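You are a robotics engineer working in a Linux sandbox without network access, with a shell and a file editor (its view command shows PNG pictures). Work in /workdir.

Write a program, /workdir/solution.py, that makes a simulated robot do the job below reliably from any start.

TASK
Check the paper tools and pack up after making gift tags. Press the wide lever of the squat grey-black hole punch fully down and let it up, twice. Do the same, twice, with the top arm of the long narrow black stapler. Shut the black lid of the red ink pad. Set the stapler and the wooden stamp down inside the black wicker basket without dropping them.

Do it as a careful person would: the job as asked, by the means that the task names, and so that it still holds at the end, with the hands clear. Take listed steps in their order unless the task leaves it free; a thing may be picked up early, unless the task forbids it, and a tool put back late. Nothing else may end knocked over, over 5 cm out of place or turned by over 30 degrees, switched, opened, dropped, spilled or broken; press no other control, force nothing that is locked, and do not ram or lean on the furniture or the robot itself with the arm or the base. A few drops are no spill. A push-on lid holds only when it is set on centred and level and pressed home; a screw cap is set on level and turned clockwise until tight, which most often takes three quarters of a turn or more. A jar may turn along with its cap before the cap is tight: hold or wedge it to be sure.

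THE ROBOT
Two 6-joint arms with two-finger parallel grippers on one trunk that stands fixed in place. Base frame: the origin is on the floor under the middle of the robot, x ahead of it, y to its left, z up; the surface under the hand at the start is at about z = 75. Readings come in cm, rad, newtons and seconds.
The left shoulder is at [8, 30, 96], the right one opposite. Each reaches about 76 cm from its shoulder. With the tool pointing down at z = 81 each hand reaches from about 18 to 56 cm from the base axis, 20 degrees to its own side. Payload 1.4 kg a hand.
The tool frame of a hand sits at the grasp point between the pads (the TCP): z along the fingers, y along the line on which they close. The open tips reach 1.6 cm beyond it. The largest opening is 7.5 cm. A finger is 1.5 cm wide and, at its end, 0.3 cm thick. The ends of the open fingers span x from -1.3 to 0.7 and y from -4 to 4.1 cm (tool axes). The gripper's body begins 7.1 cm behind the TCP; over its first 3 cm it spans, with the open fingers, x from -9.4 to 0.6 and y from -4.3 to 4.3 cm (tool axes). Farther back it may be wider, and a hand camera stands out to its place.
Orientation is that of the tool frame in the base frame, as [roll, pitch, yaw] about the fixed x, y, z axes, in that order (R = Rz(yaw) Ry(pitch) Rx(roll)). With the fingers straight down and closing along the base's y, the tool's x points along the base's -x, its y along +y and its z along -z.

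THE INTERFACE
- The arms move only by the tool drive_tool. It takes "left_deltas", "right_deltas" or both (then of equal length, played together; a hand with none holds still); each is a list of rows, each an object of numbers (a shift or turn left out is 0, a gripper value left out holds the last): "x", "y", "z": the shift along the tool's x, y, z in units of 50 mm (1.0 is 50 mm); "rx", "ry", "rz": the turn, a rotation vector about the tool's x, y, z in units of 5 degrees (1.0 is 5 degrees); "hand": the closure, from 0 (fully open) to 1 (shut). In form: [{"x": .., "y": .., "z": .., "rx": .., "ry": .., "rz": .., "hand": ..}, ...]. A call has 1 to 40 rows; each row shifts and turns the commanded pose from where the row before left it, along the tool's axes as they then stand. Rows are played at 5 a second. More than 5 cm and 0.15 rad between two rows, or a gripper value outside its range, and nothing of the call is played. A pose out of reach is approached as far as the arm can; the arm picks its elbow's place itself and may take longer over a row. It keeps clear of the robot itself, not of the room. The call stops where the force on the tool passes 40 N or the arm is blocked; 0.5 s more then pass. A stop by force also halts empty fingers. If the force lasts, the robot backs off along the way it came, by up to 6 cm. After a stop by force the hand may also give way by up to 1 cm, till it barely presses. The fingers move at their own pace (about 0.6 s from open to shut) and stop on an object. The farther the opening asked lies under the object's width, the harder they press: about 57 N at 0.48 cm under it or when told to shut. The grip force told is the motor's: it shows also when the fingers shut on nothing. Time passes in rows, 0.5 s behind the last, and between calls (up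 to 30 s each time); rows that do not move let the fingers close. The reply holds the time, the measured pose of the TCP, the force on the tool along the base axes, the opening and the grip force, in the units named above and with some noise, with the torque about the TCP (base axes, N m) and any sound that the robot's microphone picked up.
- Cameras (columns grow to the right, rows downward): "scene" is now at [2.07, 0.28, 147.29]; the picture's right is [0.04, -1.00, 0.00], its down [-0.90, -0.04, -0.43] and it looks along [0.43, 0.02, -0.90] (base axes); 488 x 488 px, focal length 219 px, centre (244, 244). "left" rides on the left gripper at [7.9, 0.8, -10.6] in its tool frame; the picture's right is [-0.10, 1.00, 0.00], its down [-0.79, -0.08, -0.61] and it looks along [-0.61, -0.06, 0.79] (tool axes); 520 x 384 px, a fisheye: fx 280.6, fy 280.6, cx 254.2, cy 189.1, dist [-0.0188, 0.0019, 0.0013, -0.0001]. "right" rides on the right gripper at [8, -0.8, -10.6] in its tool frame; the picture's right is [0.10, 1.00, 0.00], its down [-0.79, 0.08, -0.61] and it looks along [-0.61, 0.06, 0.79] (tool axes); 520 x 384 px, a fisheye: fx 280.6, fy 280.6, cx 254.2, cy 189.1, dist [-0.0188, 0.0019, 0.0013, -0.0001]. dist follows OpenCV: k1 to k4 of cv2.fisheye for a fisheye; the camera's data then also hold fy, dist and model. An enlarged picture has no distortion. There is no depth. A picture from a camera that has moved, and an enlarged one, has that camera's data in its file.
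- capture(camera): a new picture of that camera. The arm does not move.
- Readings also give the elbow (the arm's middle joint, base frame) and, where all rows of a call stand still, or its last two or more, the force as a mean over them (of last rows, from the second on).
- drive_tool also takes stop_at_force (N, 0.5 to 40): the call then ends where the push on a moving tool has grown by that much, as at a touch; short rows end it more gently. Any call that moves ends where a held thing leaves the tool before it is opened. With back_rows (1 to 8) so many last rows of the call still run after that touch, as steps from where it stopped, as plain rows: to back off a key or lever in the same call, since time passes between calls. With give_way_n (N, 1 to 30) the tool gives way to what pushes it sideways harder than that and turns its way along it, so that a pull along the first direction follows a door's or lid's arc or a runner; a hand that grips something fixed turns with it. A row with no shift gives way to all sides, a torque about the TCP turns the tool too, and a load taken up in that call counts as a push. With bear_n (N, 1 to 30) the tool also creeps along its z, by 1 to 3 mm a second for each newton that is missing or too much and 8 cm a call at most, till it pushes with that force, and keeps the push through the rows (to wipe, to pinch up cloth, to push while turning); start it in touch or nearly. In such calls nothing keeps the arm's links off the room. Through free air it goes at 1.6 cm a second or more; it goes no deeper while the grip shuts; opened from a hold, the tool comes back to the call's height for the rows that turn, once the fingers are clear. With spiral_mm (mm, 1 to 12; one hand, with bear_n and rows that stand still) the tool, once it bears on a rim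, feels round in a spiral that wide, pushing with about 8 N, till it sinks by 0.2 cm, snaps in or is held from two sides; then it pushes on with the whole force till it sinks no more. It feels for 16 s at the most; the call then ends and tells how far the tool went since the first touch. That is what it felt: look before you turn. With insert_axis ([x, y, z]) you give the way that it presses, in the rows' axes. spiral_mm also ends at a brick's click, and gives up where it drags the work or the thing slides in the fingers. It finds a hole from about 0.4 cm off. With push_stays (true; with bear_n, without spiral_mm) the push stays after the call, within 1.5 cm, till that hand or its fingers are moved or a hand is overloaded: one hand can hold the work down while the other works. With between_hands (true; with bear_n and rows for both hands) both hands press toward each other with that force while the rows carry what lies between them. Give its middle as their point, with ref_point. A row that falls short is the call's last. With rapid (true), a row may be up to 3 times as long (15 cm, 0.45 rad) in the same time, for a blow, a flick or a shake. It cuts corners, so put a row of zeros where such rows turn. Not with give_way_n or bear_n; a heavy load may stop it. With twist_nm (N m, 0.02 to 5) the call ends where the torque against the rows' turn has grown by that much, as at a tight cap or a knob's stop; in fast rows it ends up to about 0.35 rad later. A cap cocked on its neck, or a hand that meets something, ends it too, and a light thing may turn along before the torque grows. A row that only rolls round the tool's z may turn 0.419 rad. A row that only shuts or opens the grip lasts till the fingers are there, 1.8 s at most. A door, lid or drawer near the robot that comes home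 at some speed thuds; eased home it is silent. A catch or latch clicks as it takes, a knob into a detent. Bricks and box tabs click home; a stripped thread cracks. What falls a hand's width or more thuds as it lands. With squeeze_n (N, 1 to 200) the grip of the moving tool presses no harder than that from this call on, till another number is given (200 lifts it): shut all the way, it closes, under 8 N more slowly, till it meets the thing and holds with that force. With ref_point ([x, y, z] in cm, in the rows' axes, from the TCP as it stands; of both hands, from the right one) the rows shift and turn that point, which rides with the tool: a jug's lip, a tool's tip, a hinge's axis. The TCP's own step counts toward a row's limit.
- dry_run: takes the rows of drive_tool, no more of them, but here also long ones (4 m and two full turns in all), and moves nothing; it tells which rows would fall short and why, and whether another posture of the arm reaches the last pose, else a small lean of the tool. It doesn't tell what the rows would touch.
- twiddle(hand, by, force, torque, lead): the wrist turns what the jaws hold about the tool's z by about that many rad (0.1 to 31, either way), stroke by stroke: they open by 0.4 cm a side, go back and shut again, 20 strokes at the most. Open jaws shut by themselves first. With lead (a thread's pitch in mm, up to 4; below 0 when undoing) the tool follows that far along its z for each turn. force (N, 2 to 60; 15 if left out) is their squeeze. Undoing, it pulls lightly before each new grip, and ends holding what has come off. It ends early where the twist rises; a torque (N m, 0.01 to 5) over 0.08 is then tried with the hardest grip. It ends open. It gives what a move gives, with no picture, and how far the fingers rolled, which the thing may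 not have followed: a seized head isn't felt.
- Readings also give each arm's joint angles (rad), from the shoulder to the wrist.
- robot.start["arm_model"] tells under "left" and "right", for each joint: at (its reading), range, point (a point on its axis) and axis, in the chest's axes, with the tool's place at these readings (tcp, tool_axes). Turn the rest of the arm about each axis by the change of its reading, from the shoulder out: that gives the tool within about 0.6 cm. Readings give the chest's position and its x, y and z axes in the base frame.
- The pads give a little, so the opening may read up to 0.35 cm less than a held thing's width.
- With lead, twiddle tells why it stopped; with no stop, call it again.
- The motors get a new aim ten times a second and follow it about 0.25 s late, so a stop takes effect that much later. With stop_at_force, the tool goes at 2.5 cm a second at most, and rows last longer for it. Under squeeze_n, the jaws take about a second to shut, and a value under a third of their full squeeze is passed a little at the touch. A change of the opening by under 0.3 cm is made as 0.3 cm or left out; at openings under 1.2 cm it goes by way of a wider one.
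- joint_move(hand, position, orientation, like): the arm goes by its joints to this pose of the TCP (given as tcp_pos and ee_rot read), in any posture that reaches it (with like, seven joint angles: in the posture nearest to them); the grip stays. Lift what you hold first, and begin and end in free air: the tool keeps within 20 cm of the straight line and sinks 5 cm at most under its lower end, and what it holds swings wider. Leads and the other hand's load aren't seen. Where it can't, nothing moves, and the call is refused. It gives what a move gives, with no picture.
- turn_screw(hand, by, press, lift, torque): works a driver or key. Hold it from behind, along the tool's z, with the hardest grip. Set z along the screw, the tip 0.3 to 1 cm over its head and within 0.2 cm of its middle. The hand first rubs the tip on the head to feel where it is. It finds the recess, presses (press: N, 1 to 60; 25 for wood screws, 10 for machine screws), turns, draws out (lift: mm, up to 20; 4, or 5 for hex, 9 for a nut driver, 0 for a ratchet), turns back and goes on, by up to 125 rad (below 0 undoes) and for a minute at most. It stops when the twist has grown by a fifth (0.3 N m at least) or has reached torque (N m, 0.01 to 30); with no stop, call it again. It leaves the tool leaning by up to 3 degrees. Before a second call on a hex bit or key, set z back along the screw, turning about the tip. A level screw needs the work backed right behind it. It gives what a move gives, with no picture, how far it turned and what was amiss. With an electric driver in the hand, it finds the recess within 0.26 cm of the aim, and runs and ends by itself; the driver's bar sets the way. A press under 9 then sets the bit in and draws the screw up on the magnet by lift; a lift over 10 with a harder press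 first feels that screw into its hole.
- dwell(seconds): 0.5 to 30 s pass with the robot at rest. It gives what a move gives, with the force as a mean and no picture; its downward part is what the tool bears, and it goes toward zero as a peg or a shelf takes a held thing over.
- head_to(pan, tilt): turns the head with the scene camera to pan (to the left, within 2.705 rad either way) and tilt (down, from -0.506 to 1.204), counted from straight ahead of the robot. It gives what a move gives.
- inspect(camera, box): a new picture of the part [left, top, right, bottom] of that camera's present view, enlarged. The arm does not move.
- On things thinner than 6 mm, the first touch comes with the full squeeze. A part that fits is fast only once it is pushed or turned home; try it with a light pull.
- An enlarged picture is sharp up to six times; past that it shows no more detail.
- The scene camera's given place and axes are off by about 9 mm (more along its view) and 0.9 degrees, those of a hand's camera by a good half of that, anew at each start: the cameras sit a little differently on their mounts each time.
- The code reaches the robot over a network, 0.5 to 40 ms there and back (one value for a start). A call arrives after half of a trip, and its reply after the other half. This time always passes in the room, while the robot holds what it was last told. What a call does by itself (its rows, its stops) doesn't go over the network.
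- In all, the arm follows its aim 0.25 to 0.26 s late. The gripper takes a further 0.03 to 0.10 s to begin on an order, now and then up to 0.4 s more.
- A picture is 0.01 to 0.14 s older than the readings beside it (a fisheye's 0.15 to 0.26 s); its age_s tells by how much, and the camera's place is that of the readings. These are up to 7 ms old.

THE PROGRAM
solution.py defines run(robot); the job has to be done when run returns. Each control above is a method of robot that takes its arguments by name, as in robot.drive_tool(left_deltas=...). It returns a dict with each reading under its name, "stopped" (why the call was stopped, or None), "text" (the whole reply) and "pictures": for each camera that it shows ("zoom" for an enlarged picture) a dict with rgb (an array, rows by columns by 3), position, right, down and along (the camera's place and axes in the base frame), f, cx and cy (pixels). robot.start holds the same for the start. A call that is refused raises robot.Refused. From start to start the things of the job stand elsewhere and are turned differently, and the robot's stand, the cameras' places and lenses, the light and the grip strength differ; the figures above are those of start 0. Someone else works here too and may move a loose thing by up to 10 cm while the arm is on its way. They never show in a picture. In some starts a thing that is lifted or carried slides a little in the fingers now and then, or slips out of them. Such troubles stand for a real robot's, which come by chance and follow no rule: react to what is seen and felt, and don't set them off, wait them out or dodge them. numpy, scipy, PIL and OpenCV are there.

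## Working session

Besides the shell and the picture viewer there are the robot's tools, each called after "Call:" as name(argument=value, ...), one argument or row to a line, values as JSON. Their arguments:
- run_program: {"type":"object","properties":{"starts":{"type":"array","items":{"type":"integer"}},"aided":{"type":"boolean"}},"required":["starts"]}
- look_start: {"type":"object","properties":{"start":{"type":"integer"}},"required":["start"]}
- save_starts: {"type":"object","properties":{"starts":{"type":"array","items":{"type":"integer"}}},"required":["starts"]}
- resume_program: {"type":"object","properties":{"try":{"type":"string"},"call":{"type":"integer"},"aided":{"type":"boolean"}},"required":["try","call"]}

Start 0 reads:
t: 0.0
left_tcp_pos: [39.66, 30.04, 88.56]
left_ee_rot: [-3.133, 0.0, -3.14]
left_ft_force: [0.1, -0.4, 0.2]
left_ft_torque: [-0.01, -0.01, 0.01]
left_gripper_width: 7.5
left_gripper_force: 0.1
left_joint angles: [-0.005, 0.466, 0.0, 1.627, 1.049, 1.562, -0.003]
left_elbow: [19.8, 30.08, 119.6]
right_tcp_pos: [39.71, -30.31, 88.44]
right_ee_rot: [-3.134, 0.002, 3.14]
right_ft_force: [0.8, -0.1, 0.5]
right_ft_torque: [-0.02, 0.01, 0.0]
right_gripper_width: 7.5
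right_gripper_force: 0.0
right_joint angles: [-0.005, 0.466, 0.0, 1.63, 1.044, 1.578, -0.003]
right_elbow: [19.89, -30.09, 119.61]
chest position: [0.01, 0.01, 95.99]
chest axes: [[1.0, 0.0, 0.0], [0.0, 1.0, 0.0], [0.0, 0.0, 1.0]]
head pan, tilt: [0.042, 1.126]
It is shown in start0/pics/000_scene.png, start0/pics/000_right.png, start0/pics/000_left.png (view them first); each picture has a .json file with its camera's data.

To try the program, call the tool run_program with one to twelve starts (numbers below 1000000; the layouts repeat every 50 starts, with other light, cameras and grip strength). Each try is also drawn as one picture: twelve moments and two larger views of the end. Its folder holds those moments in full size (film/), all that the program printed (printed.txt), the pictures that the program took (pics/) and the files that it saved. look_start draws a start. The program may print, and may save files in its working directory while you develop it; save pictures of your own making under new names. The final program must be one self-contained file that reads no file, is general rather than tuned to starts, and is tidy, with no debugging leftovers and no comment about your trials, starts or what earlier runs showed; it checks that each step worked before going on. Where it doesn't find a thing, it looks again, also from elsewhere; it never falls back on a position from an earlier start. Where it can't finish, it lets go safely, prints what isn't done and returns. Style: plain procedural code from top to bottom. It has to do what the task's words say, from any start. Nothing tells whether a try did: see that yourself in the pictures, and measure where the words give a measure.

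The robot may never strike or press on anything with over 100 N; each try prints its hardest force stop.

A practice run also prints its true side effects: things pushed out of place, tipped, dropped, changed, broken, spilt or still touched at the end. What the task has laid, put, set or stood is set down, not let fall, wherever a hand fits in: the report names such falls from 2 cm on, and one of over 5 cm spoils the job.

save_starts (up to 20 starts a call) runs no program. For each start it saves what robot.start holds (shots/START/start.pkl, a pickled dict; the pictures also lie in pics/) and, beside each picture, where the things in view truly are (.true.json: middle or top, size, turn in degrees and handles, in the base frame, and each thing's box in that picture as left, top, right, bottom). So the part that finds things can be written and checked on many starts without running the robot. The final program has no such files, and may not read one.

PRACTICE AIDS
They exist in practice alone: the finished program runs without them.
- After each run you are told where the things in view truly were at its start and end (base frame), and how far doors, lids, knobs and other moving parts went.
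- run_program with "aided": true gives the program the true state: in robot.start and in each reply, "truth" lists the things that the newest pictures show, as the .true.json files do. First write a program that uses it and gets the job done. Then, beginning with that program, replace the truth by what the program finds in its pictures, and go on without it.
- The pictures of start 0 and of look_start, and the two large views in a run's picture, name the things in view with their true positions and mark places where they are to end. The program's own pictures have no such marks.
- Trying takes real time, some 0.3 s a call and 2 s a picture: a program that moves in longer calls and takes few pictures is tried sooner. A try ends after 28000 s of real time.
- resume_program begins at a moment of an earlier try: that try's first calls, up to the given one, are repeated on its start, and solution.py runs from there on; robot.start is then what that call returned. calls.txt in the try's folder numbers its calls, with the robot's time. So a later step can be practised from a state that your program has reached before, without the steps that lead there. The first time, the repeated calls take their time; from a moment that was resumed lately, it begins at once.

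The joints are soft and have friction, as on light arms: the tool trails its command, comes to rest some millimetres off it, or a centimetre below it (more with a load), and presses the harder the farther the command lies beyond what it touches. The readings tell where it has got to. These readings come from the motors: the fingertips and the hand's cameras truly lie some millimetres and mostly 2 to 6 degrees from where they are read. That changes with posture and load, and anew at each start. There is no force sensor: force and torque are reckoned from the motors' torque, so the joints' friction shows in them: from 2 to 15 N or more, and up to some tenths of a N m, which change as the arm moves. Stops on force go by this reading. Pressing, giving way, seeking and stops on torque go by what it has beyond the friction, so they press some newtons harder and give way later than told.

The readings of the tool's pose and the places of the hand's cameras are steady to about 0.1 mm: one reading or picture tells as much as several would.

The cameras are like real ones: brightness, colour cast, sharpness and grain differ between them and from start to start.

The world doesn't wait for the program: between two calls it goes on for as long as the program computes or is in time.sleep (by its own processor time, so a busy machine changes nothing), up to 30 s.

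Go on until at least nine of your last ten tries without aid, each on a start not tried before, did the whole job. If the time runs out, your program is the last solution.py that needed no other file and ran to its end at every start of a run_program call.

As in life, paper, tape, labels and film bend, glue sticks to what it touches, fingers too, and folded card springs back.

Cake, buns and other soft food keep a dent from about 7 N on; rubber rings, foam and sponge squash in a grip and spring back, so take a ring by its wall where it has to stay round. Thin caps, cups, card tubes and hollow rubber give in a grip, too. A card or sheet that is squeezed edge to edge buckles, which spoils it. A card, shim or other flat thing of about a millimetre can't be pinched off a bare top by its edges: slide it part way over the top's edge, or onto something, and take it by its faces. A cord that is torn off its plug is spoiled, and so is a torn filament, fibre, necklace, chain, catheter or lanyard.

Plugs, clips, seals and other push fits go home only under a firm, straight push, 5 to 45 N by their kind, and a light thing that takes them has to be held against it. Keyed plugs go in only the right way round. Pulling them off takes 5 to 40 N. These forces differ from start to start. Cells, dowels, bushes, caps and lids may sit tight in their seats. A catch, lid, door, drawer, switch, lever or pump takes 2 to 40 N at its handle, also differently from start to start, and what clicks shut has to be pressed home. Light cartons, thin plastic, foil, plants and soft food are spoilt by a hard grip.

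```bash
cd /workdir; ls -laR . | head -60; for f in start0/pics/*.json; do echo $f; cat $f; echo; done; nproc; free -g; python3 -c "import numpy, scipy, cv2, PIL; print(numpy.__version__, scipy.__version__, cv2.__version__, PIL.__version__)"; pip list 2>/dev/null | head -80
```

```text
.:
total 16
drwxr-xr-x  4 agent agent 4096 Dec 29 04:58 .
drwxr-xr-x 22 root  root  4096 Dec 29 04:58 ..
drwxr-xr-x  2 agent agent 4096 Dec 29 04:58 pics
drwxr-xr-x  3 agent agent 4096 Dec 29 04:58 start0

./pics:
total 8
drwxr-xr-x 2 agent agent 4096 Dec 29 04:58 .
drwxr-xr-x 4 agent agent 4096 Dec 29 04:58 ..

./start0:
total 12
drwxr-xr-x 3 agent agent 4096 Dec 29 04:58 .
drwxr-xr-x 4 agent agent 4096 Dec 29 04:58 ..
drwxr-xr-x 2 agent agent 4096 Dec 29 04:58 pics

./start0/pics:
total 952
drwxr-xr-x 2 agent agent   4096 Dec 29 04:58 .
drwxr-xr-x 3 agent agent   4096 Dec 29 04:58 ..
-rw-r--r-- 1 agent agent    274 Jan  1  1970 000_left.json
-rw-r--r-- 1 agent agent 307733 Jan  1  1970 000_left.png
-rw-r--r-- 1 agent agent    273 Jan  1  1970 000_right.json
-rw-r--r-- 1 agent agent 308817 Jan  1  1970 000_right.png
-rw-r--r-- 1 agent agent    194 Jan  1  1970 000_scene.json
-rw-r--r-- 1 agent agent 330071 Jan  1  1970 000_scene.png
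start0/pics/000_left.json
{"position": [31.83, 30.98, 99.14], "right": [0.0957, 0.9953, -0.0089], "down": [0.7883, -0.0703, 0.6113], "along": [0.6079, -0.0655, -0.7913], "f": 280.6, "cx": 254.2, "cy": 189.1, "fy": 280.6, "dist": [-0.0188, 0.0019, 0.0013, -0.0001], "model": "fisheye", "age_s": 0.204}
start0/pics/000_right.json
{"position": [31.68, -30.97, 99.07], "right": [-0.0965, 0.9953, -0.0074], "down": [0.7869, 0.0808, 0.6118], "along": [0.6095, 0.0532, -0.791], "f": 280.6, "cx": 254.2, "cy": 189.1, "fy": 280.6, "dist": [-0.0188, 0.0019, 0.0013, -0.0001], "model": "fisheye", "age_s": 0.215}
start0/pics/000_scene.json
{"position": [2.07, 0.28, 147.29], "right": [0.0415, -0.9991, 0.0], "down": [-0.9018, -0.0374, -0.4306], "along": [0.4302, 0.0179, -0.9026], "f": 219.4, "cx": 244.0, "cy": 244.0, "age_s": 0.045}
2
               total        used        free      shared  buff/cache   available
Mem:               3           0           3           0           0           3
Swap:              0           0           0
2.3.5 1.16.1 4.12.0 12.3.0
```

View /workdir/start0/pics/000_scene.png

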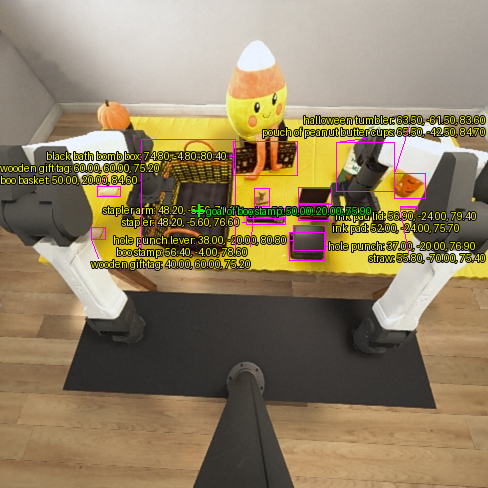

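View /workdir/start0/pics/000_right.png

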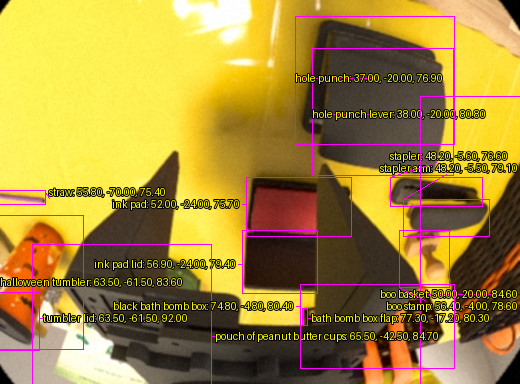

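View /workdir/start0/pics/000_left.png

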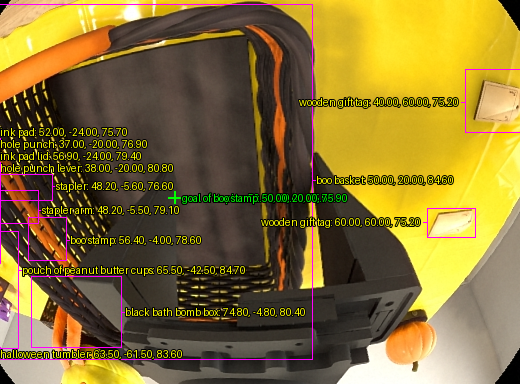

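Call:
save_starts(
  starts=[0,1,2,3,4,5,6,7,8,9,10,11,12,13,14,15,16,17,18,19],
)

```text
shots/0: start.pkl, pics/000_scene.true.json, pics/000_right.true.json, pics/000_left.true.json
shots/1: start.pkl, pics/000_scene.true.json, pics/000_right.true.json, pics/000_left.true.json
shots/2: start.pkl, pics/000_scene.true.json, pics/000_right.true.json, pics/000_left.true.json
shots/3: start.pkl, pics/000_scene.true.json, pics/000_right.true.json, pics/000_left.true.json
shots/4: start.pkl, pics/000_scene.true.json, pics/000_right.true.json, pics/000_left.true.json
shots/5: start.pkl, pics/000_scene.true.json, pics/000_right.true.json, pics/000_left.true.json
shots/6: start.pkl, pics/000_scene.true.json, pics/000_right.true.json, pics/000_left.true.json
shots/7: start.pkl, pics/000_scene.true.json, pics/000_right.true.json, pics/000_left.true.json
shots/8: start.pkl, pics/000_scene.true.json, pics/000_right.true.json, pics/000_left.true.json
shots/9: start.pkl, pics/000_scene.true.json, pics/000_right.true.json, pics/000_left.true.json
shots/10: start.pkl, pics/000_scene.true.json, pics/000_right.true.json, pics/000_left.true.json
shots/11: start.pkl, pics/000_scene.true.json, pics/000_right.true.json, pics/000_left.true.json
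shots/12: start.pkl, pics/000_scene.true.json, pics/000_right.true.json, pics/000_left.true.json
shots/13: start.pkl, pics/000_scene.true.json, pics/000_right.true.json, pics/000_left.true.json
shots/14: start.pkl, pics/000_scene.true.json, pics/000_right.true.json, pics/000_left.true.json
shots/15: start.pkl, pics/000_scene.true.json, pics/000_right.true.json, pics/000_left.true.json
shots/16: start.pkl, pics/000_scene.true.json, pics/000_right.true.json, pics/000_left.true.json
shots/17: start.pkl, pics/000_scene.true.json, pics/000_right.true.json, pics/000_left.true.json
shots/18: start.pkl, pics/000_scene.true.json, pics/000_right.true.json, pics/000_left.true.json
shots/19: start.pkl, pics/000_scene.true.json, pics/000_right.true.json, pics/000_left.true.json
```

Call:
look_start(
  start=1,
)

```text
t: 0.0
left_tcp_pos: [30.56, 30.03, 88.54]
left_ee_rot: [3.134, 0.0, 3.131]
left_ft_force: [-0.4, -0.6, 0.6]
left_ft_torque: [-0.01, 0.03, 0.0]
left_gripper_width: 7.5
left_gripper_force: 0.0
left_joint angles: [0.005, 0.136, 0.0, 2.063, 0.941, 1.578, -0.005]
left_elbow: [11.61, 30.01, 122.21]
right_tcp_pos: [39.87, -29.66, 88.47]
right_ee_rot: [3.135, 0.007, -3.13]
right_ft_force: [-0.2, 0.3, -0.8]
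right_ft_torque: [0.02, -0.02, 0.06]
right_gripper_width: 7.5
right_gripper_force: 0.1
right_joint angles: [0.007, 0.468, 0.0, 1.628, 1.04, 1.564, -0.005]
right_elbow: [19.9, -29.91, 119.61]
chest position: [-0.01, -0.01, 95.99]
chest axes: [[1.0, 0.0, 0.0], [0.0, 1.0, 0.0], [0.0, 0.0, 1.0]]
head pan, tilt: [0.122, 0.955]
pictures: runs/002_start1/pics/000_scene.png, runs/002_start1/pics/000_right.png, runs/002_start1/pics/000_left.png
```

```bash
cd /workdir; ls -R shots/0 runs; cat shots/0/pics/000_scene.true.json; echo; python3 -c "
import pickle
d=pickle.load(open('shots/0/start.pkl','rb'))
for k,v in d.items():
    if k=='pictures':
        for c,p in v.items(): print(c,{a:(b if a!='rgb' else b.shape) for a,b in p.items()})
    else: print(k,repr(v))
"
```

```text
runs:
002_start1

runs/002_start1:
pics

runs/002_start1/pics:
000_left.json
000_left.png
000_right.json
000_right.png
000_scene.json
000_scene.png

shots/0:
pics
start.pkl

shots/0/pics:
000_left.json
000_left.png
000_left.true.json
000_right.json
000_right.png
000_right.true.json
000_scene.json
000_scene.png
000_scene.true.json
{"time_s": 0.0, "things": [{"name": "hole punch lever", "centre": [38.0, -20.0, 80.8], "handles": [[40.7, -20.0, 82.2]], "moves": "turns", "axis": [0.0, 1.0, 0.0], "pivot": [34.1, -20.0, 78.4], "now": -0.0, "shut_open": [0.0, 16.0], "box": [293, 225, 325, 250]}, {"name": "stapler arm", "centre": [48.2, -5.5, 79.1], "handles": [[48.2, -9.6, 80.6]], "moves": "turns", "axis": [1.0, 0.0, 0.0], "pivot": [48.2, 0.3, 77.4], "now": -0.0, "shut_open": [0.0, 9.0], "box": [247, 208, 285, 218]}, {"name": "ink pad lid", "centre": [56.9, -24.0, 79.4], "handles": [[57.2, -24.0, 82.9]], "moves": "turns", "axis": [0.0, 1.0, 0.0], "pivot": [55.6, -24.0, 76.0], "now": 100.0, "shut_open": [0.0, 180.0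], "box": [298, 187, 331, 204]}, {"name": "stapler", "centre": [48.2, -5.6, 76.6], "size": [15.0, 3.8, 3.2], "yaw": 90.0, "tilt": 0, "foot_top_z": [75.0, 78.2], "box": [246, 215, 285, 224]}, {"name": "boo basket", "centre": [50.0, 20.0, 84.6], "size": [37.4, 27.0, 19.3], "yaw": 0.0, "tilt": 0, "foot_top_z": [75.0, 94.3], "box": [141, 139, 235, 253]}, {"name": "boo stamp", "centre": [56.4, -4.0, 78.6], "size": [5.2, 3.2, 7.2], "yaw": -75.0, "tilt": 0, "foot_top_z": [75.0, 82.2], "box": [254, 188, 269, 206]}, {"name": "hole punch", "centre": [37.0, -20.0, 76.9], "size": [11.5, 10.5, 3.8], "yaw": 90.0, "tilt": 0, "foot_top_z": [75.0, 78.8], "box": [289, 232, 324, 260]}, {"name": "ink pad", "centre": [52.0, -24.0, 75.7], "size": [11.0, 7.1, 1.4], "yaw": -90.0, "tilt": 0, "foot_top_z": [75.0, 76.4], "box": [298, 203, 328, 220]}, {"name": "pouch of peanut butter cups", "centre": [65.5, -42.5, 84.7], "size": [16.5, 7.3, 19.5], "yaw": -112.0, "tilt": 0, "foot_top_z": [75.0, 94.5], "box": [336, 142, 394, 191]}, {"name": "wooden gift tag", "centre": [40.0, 60.0, 75.2], "size": [8.4, 5.0, 0.4], "yaw": -90.0, "tilt": 0, "foot_top_z": [75.0, 75.4], "box": [91, 227, 105, 239]}, {"name": "wooden gift tag", "centre": [60.0, 60.0, 75.2], "size": [8.4, 5.0, 0.4], "yaw": -90.0, "tilt": 0, "foot_top_z": [75.0, 75.4], "box": [97, 186, 120, 196]}, {"name": "tumbler lid", "centre": [63.5, -61.5, 92.0], "size": [10.0, 9.7, 1.4], "yaw": -80.0, "tilt": 0, "foot_top_z": [91.3, 92.7]}, {"name": "halloween tumbler", "centre": [63.5, -61.5, 83.6], "size": [9.2, 9.0, 17.2], "yaw": -80.0, "tilt": 0, "foot_top_z": [75.0, 92.2], "box": [394, 173, 425, 198]}, {"name": "bath bomb box flap", "centre": [77.3, -17.2, 80.3], "handles": [[78.8, -16.9, 80.2]], "moves": "turns", "axis": [0.0, 0.0, -1.0], "pivot":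 [75.5, -17.6, 75.0], "now": 0.0, "shut_open": [0.0, 150.0]}, {"name": "black bath bomb box", "centre": [74.8, -4.8, 80.4], "size": [25.2, 3.6, 10.8], "yaw": -79.0, "tilt": 0, "foot_top_z": [75.0, 85.7], "box": [233, 141, 297, 175]}, {"name": "straw", "centre": [55.8, -70.0, 75.4], "size": [23.0, 0.8, 0.8], "yaw": -87.0, "tilt": 0, "foot_top_z": [75.0, 75.8], "box": [400, 206, 417, 209]}]}
stopped None
text 't: 0.0\nleft_tcp_pos: [39.66, 30.04, 88.56]\nleft_ee_rot: [-3.133, 0.0, -3.14]\nleft_ft_force: [0.1, -0.4, 0.2]\nleft_ft_torque: [-0.01, -0.01, 0.01]\nleft_gripper_width: 7.5\nleft_gripper_force: 0.1\nleft_joint angles: [-0.005, 0.466, 0.0, 1.627, 1.049, 1.562, -0.003]\nleft_elbow: [19.8, 30.08, 119.6]\nright_tcp_pos: [39.71, -30.31, 88.44]\nright_ee_rot: [-3.134, 0.002, 3.14]\nright_ft_force: [0.8, -0.1, 0.5]\nright_ft_torque: [-0.02, 0.01, 0.0]\nright_gripper_width: 7.5\nright_gripper_force: 0.0\nright_joint angles: [-0.005, 0.466, 0.0, 1.63, 1.044, 1.578, -0.003]\nright_elbow: [19.89, -30.09, 119.61]\nchest position: [0.01, 0.01, 95.99]\nchest axes: [[1.0, 0.0, 0.0], [0.0, 1.0, 0.0], [0.0, 0.0, 1.0]]\nhead pan, tilt: [0.042, 1.126]'
t 0.0
left_tcp_pos [39.66, 30.04, 88.56]
left_ee_rot [-3.133, 0.0, -3.14]
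left_ft_force [0.1, -0.4, 0.2]
left_ft_torque [-0.01, -0.01, 0.01]
left_gripper_width 7.5
left_gripper_force 0.1
left_joint angles [-0.005, 0.466, 0.0, 1.627, 1.049, 1.562, -0.003]
left_elbow [19.8, 30.08, 119.6]
right_tcp_pos [39.71, -30.31, 88.44]
right_ee_rot [-3.134, 0.002, 3.14]
right_ft_force [0.8, -0.1, 0.5]
right_ft_torque [-0.02, 0.01, 0.0]
right_gripper_width 7.5
right_gripper_force 0.0
right_joint angles [-0.005, 0.466, 0.0, 1.63, 1.044, 1.578, -0.003]
right_elbow [19.89, -30.09, 119.61]
chest position [0.01, 0.01, 95.99]
chest axes [[1.0, 0.0, 0.0], [0.0, 1.0, 0.0], [0.0, 0.0, 1.0]]
head pan, tilt [0.042, 1.126]
scene {'position': array([  2.07,   0.28, 147.29]), 'right': array([ 0.0415, -0.9991,  0.    ]), 'down': array([-0.9018, -0.0374, -0.4306]), 'along': array([ 0.4302,  0.0179, -0.9026]), 'f': 219.4, 'cx': 244.0, 'cy': 244.0, 'age_s': 0.045, 'rgb': (488, 488, 3)}
right {'position': array([ 31.68, -30.97,  99.07]), 'right': array([-0.0965,  0.9953, -0.0074]), 'down': array([0.7869, 0.0808, 0.6118]), 'along': array([ 0.6095,  0.0532, -0.791 ]), 'f': 280.6, 'cx': 254.2, 'cy': 189.1, 'fy': 280.6, 'dist': array([-0.0188,  0.0019,  0.0013, -0.0001]), 'model': 'fisheye', 'age_s': 0.215, 'rgb': (384, 520, 3)}
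left {'position': array([31.83, 30.98, 99.14]), 'right': array([ 0.0957,  0.9953, -0.0089]), 'down': array([ 0.7883, -0.0703,  0.6113]), 'along': array([ 0.6079, -0.0655, -0.7913]), 'f': 280.6, 'cx': 254.2, 'cy': 189.1, 'fy': 280.6, 'dist': array([-0.0188,  0.0019,  0.0013, -0.0001]), 'model': 'fisheye', 'age_s': 0.204, 'rgb': (384, 520, 3)}
arm_model {'left': {'at': [-0.00524, 0.46548, 0.0, 1.627, 1.04964, 1.56207, -0.00384], 'range': [[-2.58309, 3.01942], [-1.53589, 2.05949], [0.0, 0.0], [0.03491, 3.05433], [-1.53589, 1.53589], [0.03491, 3.10669], [-2.05949, 2.05949]], 'point': [[6.0, 30.0, -4.09], [8.0, 30.01, 0.0], [8.0, 30.01, 0.0], [19.85, 30.07, 23.59], [44.08, 30.2, 16.58], [48.02, 30.22, 9.18], [44.07, 30.17, 5.65]], 'axis': [[0.0, 0.0, -1.0], [-0.0053, 1.0, 0.0], [0.0, 0.0, 0.0], [-0.0053, 1.0, 0.0], [-0.0053, 1.0, 0.0], [1.0, 0.0053, -0.0005], [0.0005, 0.0087, 1.0]], 'slides': [False, False, False, False, False, False, False], 'tcp': [39.67, 30.05, -7.44], 'tool_axes': [[-1.0, -0.0014, 0.0005], [-0.0014, 1.0, -0.0087], [-0.0005, -0.0087, -1.0]]}, 'right': {'at': [-0.00506, 0.46618, 0.0, 1.62996, 1.04371, 1.57848, -0.00384], 'range': [[-2.58309, 3.01942], [-1.53589, 2.05949], [0.0, 0.0], [0.03491, 3.05433], [-1.53589, 1.53589], [0.03491, 3.10669], [-2.05949, 2.05949]], 'point': [[6.0, -30.0, -4.09], [8.0, -30.01, 0.0], [8.0, -30.01, 0.0], [19.87, -30.07, 23.58], [44.07, -30.19, 16.49], [48.03, -30.22, 9.09], [44.09, -30.22, 5.56]], 'axis': [[0.0, 0.0, 1.0], [0.0051, 1.0, 0.0], [0.0, 0.0, 0.0], [0.0051, 1.0, 0.0], [0.0051, 1.0, 0.0], [-1.0, 0.0051, -0.0018], [0.0018, -0.0077, -1.0]], 'slides': [False, False, False, False, False, False, False], 'tcp': [39.71, -30.32, -7.55], 'tool_axes': [[-1.0, 0.0013, -0.0018], [0.0013, 1.0, -0.0077], [0.0018, -0.0077, -1.0]]}}
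```

Call:
save_starts(
  starts=[20,21,22,23,24,25,26,27,28,29],
)

```text
shots/20: start.pkl, pics/000_scene.true.json, pics/000_right.true.json, pics/000_left.true.json
shots/21: start.pkl, pics/000_scene.true.json, pics/000_right.true.json, pics/000_left.true.json
shots/22: start.pkl, pics/000_scene.true.json, pics/000_right.true.json, pics/000_left.true.json
shots/23: start.pkl, pics/000_scene.true.json, pics/000_right.true.json, pics/000_left.true.json
shots/24: start.pkl, pics/000_scene.true.json, pics/000_right.true.json, pics/000_left.true.json
shots/25: start.pkl, pics/000_scene.true.json, pics/000_right.true.json, pics/000_left.true.json
shots/26: start.pkl, pics/000_scene.true.json, pics/000_right.true.json, pics/000_left.true.json
shots/27: start.pkl, pics/000_scene.true.json, pics/000_right.true.json, pics/000_left.true.json
shots/28: start.pkl, pics/000_scene.true.json, pics/000_right.true.json, pics/000_left.true.json
shots/29: start.pkl, pics/000_scene.true.json, pics/000_right.true.json, pics/000_left.true.json
```

```bash
cd /workdir; mkdir -p dev; cat > dev/mont.py <<'EOF'
import pickle, numpy as np, cv2, sys, json
def load(s): return pickle.load(open(f'/workdir/shots/{s}/start.pkl','rb'))
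if __name__=='__main__':
    for j,rng in enumerate([range(0,12),range(12,24),range(24,30)]):
        ims=[]
        for s in rng:
            im=load(s)['pictures']['scene']['rgb'][40:340].copy()
            cv2.putText(im,str(s),(5,25),0,0.9,(255,0,0),2)
            ims.append(im)
        while len(ims)%3: ims.append(ims[0]*0)
        M=np.vstack([np.hstack(ims[i:i+3]) for i in range(0,len(ims),3)])
        cv2.imwrite(f'/workdir/dev/m{j}.png',M[...,::-1])
EOF
python3 dev/mont.py
python3 - <<'EOF'
import json,pickle
for s in range(30):
    T={}
    for c in ['scene','left','right']:
        for t in json.load(open(f'/workdir/shots/{s}/pics/000_{c}.true.json'))['things']:
            T.setdefault(t['name'],t)
    d=pickle.load(open(f'/workdir/shots/{s}/start.pkl','rb'))
    o=f'{s:2d} '
    for n in ['hole punch','stapler','ink pad','boo stamp','boo basket']:
        t=T.get(n)
        o+= f"{n.split()[-1]} {t['centre'][0]:.0f},{t['centre'][1]:.0f},{t['yaw']:.0f} " if t else n+' none '
    print(o, 'lid',T['ink pad lid']['now'], 'z',T['stapler']['foot_top_z'], d['left_tcp_pos'],d['right_tcp_pos'])
    print('     ',[ (n[:10],T[n]['size']) for n in ['hole punch','stapler','ink pad','boo stamp','boo basket']] if s<4 else '', len(T))
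EOF
```

```text
 0 punch 37,-20,90 stapler 48,-6,90 pad 52,-24,-90 stamp 56,-4,-75 basket 50,20,0  lid 100.0 z [75.0, 78.2] [39.66, 30.04, 88.56] [39.71, -30.31, 88.44]
      [('hole punch', [11.5, 10.5, 3.8]), ('stapler', [15.0, 3.8, 3.2]), ('ink pad', [11.0, 7.1, 1.4]), ('boo stamp', [5.2, 3.2, 7.2]), ('boo basket', [37.4, 27.0, 19.3])] 15
 1 punch 47,-10,90 stapler 58,9,20 pad 62,-14,-90 stamp 70,-2,71 basket 54,39,69  lid 100.0 z [75.0, 78.2] [30.56, 30.03, 88.54] [39.87, -29.66, 88.47]
      [('hole punch', [11.5, 10.5, 3.8]), ('stapler', [15.0, 3.8, 3.2]), ('ink pad', [11.0, 7.1, 1.4]), ('boo stamp', [5.2, 3.2, 7.2]), ('boo basket', [37.4, 27.0, 19.3])] 12
 2 punch 47,-20,90 stapler 47,-6,3 pad 62,-24,-90 stamp 66,-0,17 basket 52,27,-75  lid 100.0 z [75.0, 78.2] [39.86, 30.17, 88.63] [39.8, -30.28, 88.43]
      [('hole punch', [11.5, 10.5, 3.8]), ('stapler', [15.0, 3.8, 3.2]), ('ink pad', [11.0, 7.1, 1.4]), ('boo stamp', [5.2, 3.2, 7.2]), ('boo basket', [37.4, 27.0, 19.3])] 10
 3 punch 47,-30,90 stapler 49,-18,-29 pad 62,-34,-90 stamp 65,-20,-59 basket 54,23,165  lid 100.0 z [75.0, 78.2] [39.93, 29.95, 88.54] [39.75, -29.93, 88.44]
      [('hole punch', [11.5, 10.5, 3.8]), ('stapler', [15.0, 3.8, 3.2]), ('ink pad', [11.0, 7.1, 1.4]), ('boo stamp', [5.2, 3.2, 7.2]), ('boo basket', [37.4, 27.0, 19.3])] 10
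 4 punch 47,-15,90 stapler 50,-0,-66 pad 62,-19,-90 stamp 71,6,-101 basket 52,26,5  lid 100.0 z [75.0, 78.2] [39.77, 30.1, 88.62] [39.75, -30.29, 88.44]
       12
 5 punch 42,-20,90 stapler 42,1,-177 pad 57,-24,-90 stamp 59,-9,-147 basket 45,25,-99  lid 100.0 z [75.0, 78.2] [39.63, 29.93, 88.66] [39.73, -30.05, 88.42]
       12
 6 punch 47,-15,90 stapler 44,-1,7 pad 62,-19,-90 stamp 71,0,180 basket 54,34,-11  lid 100.0 z [75.0, 78.2] [39.78, 29.82, 88.57] [39.68, -30.08, 88.45]
       12
 7 punch 47,-15,90 stapler 50,-3,12 pad 62,-19,-90 stamp 64,-8,-52 basket 57,35,-90  lid 100.0 z [75.0, 78.2] [39.36, 29.76, 88.94] [39.83, -30.01, 88.53]
       12
 8 punch 37,-10,90 stapler 35,9,155 pad 52,-14,-90 stamp 57,10,162 basket 48,42,-153  lid 100.0 z [75.0, 78.2] [39.89, 30.02, 88.57] [39.76, -30.05, 88.44]
       15
 9 punch 37,-10,90 stapler 44,3,-172 pad 52,-14,-90 stamp 55,8,111 basket 44,34,-104  lid 100.0 z [75.0, 78.2] [39.72, 30.03, 88.56] [39.88, -30.03, 88.44]
       15
10 punch 37,-20,90 stapler 45,4,160 pad 52,-24,-90 stamp 59,-6,93 basket 47,32,89  lid 100.0 z [75.0, 78.2] [39.87, 29.7, 88.58] [39.66, -30.22, 88.43]
       14
11 punch 37,-15,90 stapler 42,-1,170 pad 52,-19,-90 stamp 62,1,-86 basket 49,30,-93  lid 100.0 z [75.0, 78.2] [39.81, 30.06, 88.68] [39.85, -30.03, 88.45]
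       14
12 punch 42,-10,90 stapler 46,5,-104 pad 57,-14,-90 stamp 62,10,133 basket 55,30,0  lid 100.0 z [75.0, 78.2] [40.0, 29.87, 88.6] [39.73, -30.07, 88.49]
       13
13 punch 42,-20,90 stapler 46,-5,39 pad 57,-24,-90 stamp 59,-13,2 basket 55,20,0  lid 100.0 z [75.0, 78.2] [39.65, 29.91, 88.42] [39.74, -30.17, 88.43]
       12
14 punch 47,-15,90 stapler 51,-2,174 pad 62,-19,-90 stamp 70,6,46 basket 57,32,82  lid 100.0 z [75.0, 78.2] [39.73, 30.0, 88.46] [39.64, -30.08, 88.43]
       12
15 punch 37,-15,90 stapler 43,3,56 pad 52,-19,-90 stamp 57,-2,-65 basket 50,25,0  lid 100.0 z [75.0, 78.2] [39.78, 29.97, 88.57] [39.72, -30.07, 88.46]
       14
16 punch 47,-20,90 stapler 50,-5,-4 pad 62,-24,-90 stamp 64,0,2 basket 57,25,88  lid 100.0 z [75.0, 78.2] [40.02, 30.18, 88.84] [39.72, -30.1, 88.47]
       10
17 punch 42,-20,90 stapler 41,-9,3 pad 57,-24,-90 stamp 60,1,-4 basket 56,26,-179  lid 100.0 z [75.0, 78.2] [39.92, 30.04, 88.63] [39.43, -30.12, 88.44]
       12
18 punch 42,-15,90 stapler 42,4,-112 pad 57,-19,-90 stamp 61,-9,119 basket 58,30,-179  lid 100.0 z [75.0, 78.2] [30.2, 29.83, 88.87] [39.82, -30.06, 88.45]
       13
19 punch 42,-15,90 stapler 47,-2,170 pad 57,-19,-90 stamp 58,-1,-104 basket 50,29,-105  lid 100.0 z [75.0, 78.2] [39.39, 29.97, 89.23] [39.71, -30.06, 88.41]
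       13
20 punch 42,-10,90 stapler 49,6,102 pad 57,-14,-90 stamp 66,-0,90 basket 49,34,-88  lid 100.0 z [75.0, 78.2] [39.87, 29.94, 88.52] [39.75, -30.03, 88.46]
       13
21 punch 37,-20,90 stapler 40,-6,-45 pad 52,-24,-90 stamp 60,-11,-50 basket 50,20,0  lid 100.0 z [75.0, 78.2] [39.69, 30.31, 88.58] [39.61, -30.01, 88.44]
       15
22 punch 42,-15,90 stapler 42,-3,-8 pad 57,-19,-90 stamp 66,2,69 basket 44,29,-81  lid 100.0 z [75.0, 78.2] [39.85, 29.93, 88.59] [39.88, -30.08, 88.5]
       13
23 punch 42,-15,90 stapler 40,1,23 pad 57,-19,-90 stamp 62,7,111 basket 50,37,167  lid 100.0 z [75.0, 78.2] [49.93, 30.13, 88.09] [39.81, -29.8, 87.48]
       14
24 punch 47,-15,90 stapler 42,2,-68 pad 62,-19,-90 stamp 65,15,74 basket 58,37,-12  lid 100.0 z [75.0, 78.2] [30.52, 30.05, 88.47] [39.71, -30.07, 88.43]
       12
25 punch 42,-20,90 stapler 40,-4,-102 pad 57,-24,-90 stamp 63,-4,37 basket 55,20,0  lid 100.0 z [75.0, 78.2] [39.62, 30.27, 88.57] [39.81, -30.29, 88.47]
       12
26 punch 47,-15,90 stapler 53,2,-74 pad 62,-19,-90 stamp 68,4,88 basket 60,25,0  lid 100.0 z [75.0, 78.2] [30.51, 30.07, 88.48] [39.41, -29.75, 87.49]
       12
27 punch 37,-20,90 stapler 34,-7,8 pad 52,-24,-90 stamp 58,-4,53 basket 43,26,67  lid 100.0 z [75.0, 78.2] [39.69, 30.25, 88.51] [39.68, -30.09, 88.45]
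       14
28 punch 42,-20,90 stapler 41,-3,-24 pad 57,-24,-90 stamp 58,2,-152 basket 55,20,0  lid 100.0 z [75.0, 78.2] [39.83, 29.99, 88.7] [39.79, -30.03, 88.51]
       12
29 punch 37,-20,90 stapler 46,-10,10 pad 52,-24,-90 stamp 59,-5,71 basket 47,31,-91  lid 100.0 z [75.0, 78.2] [39.39, 30.2, 88.85] [39.79, -30.33, 88.42]
       15
```

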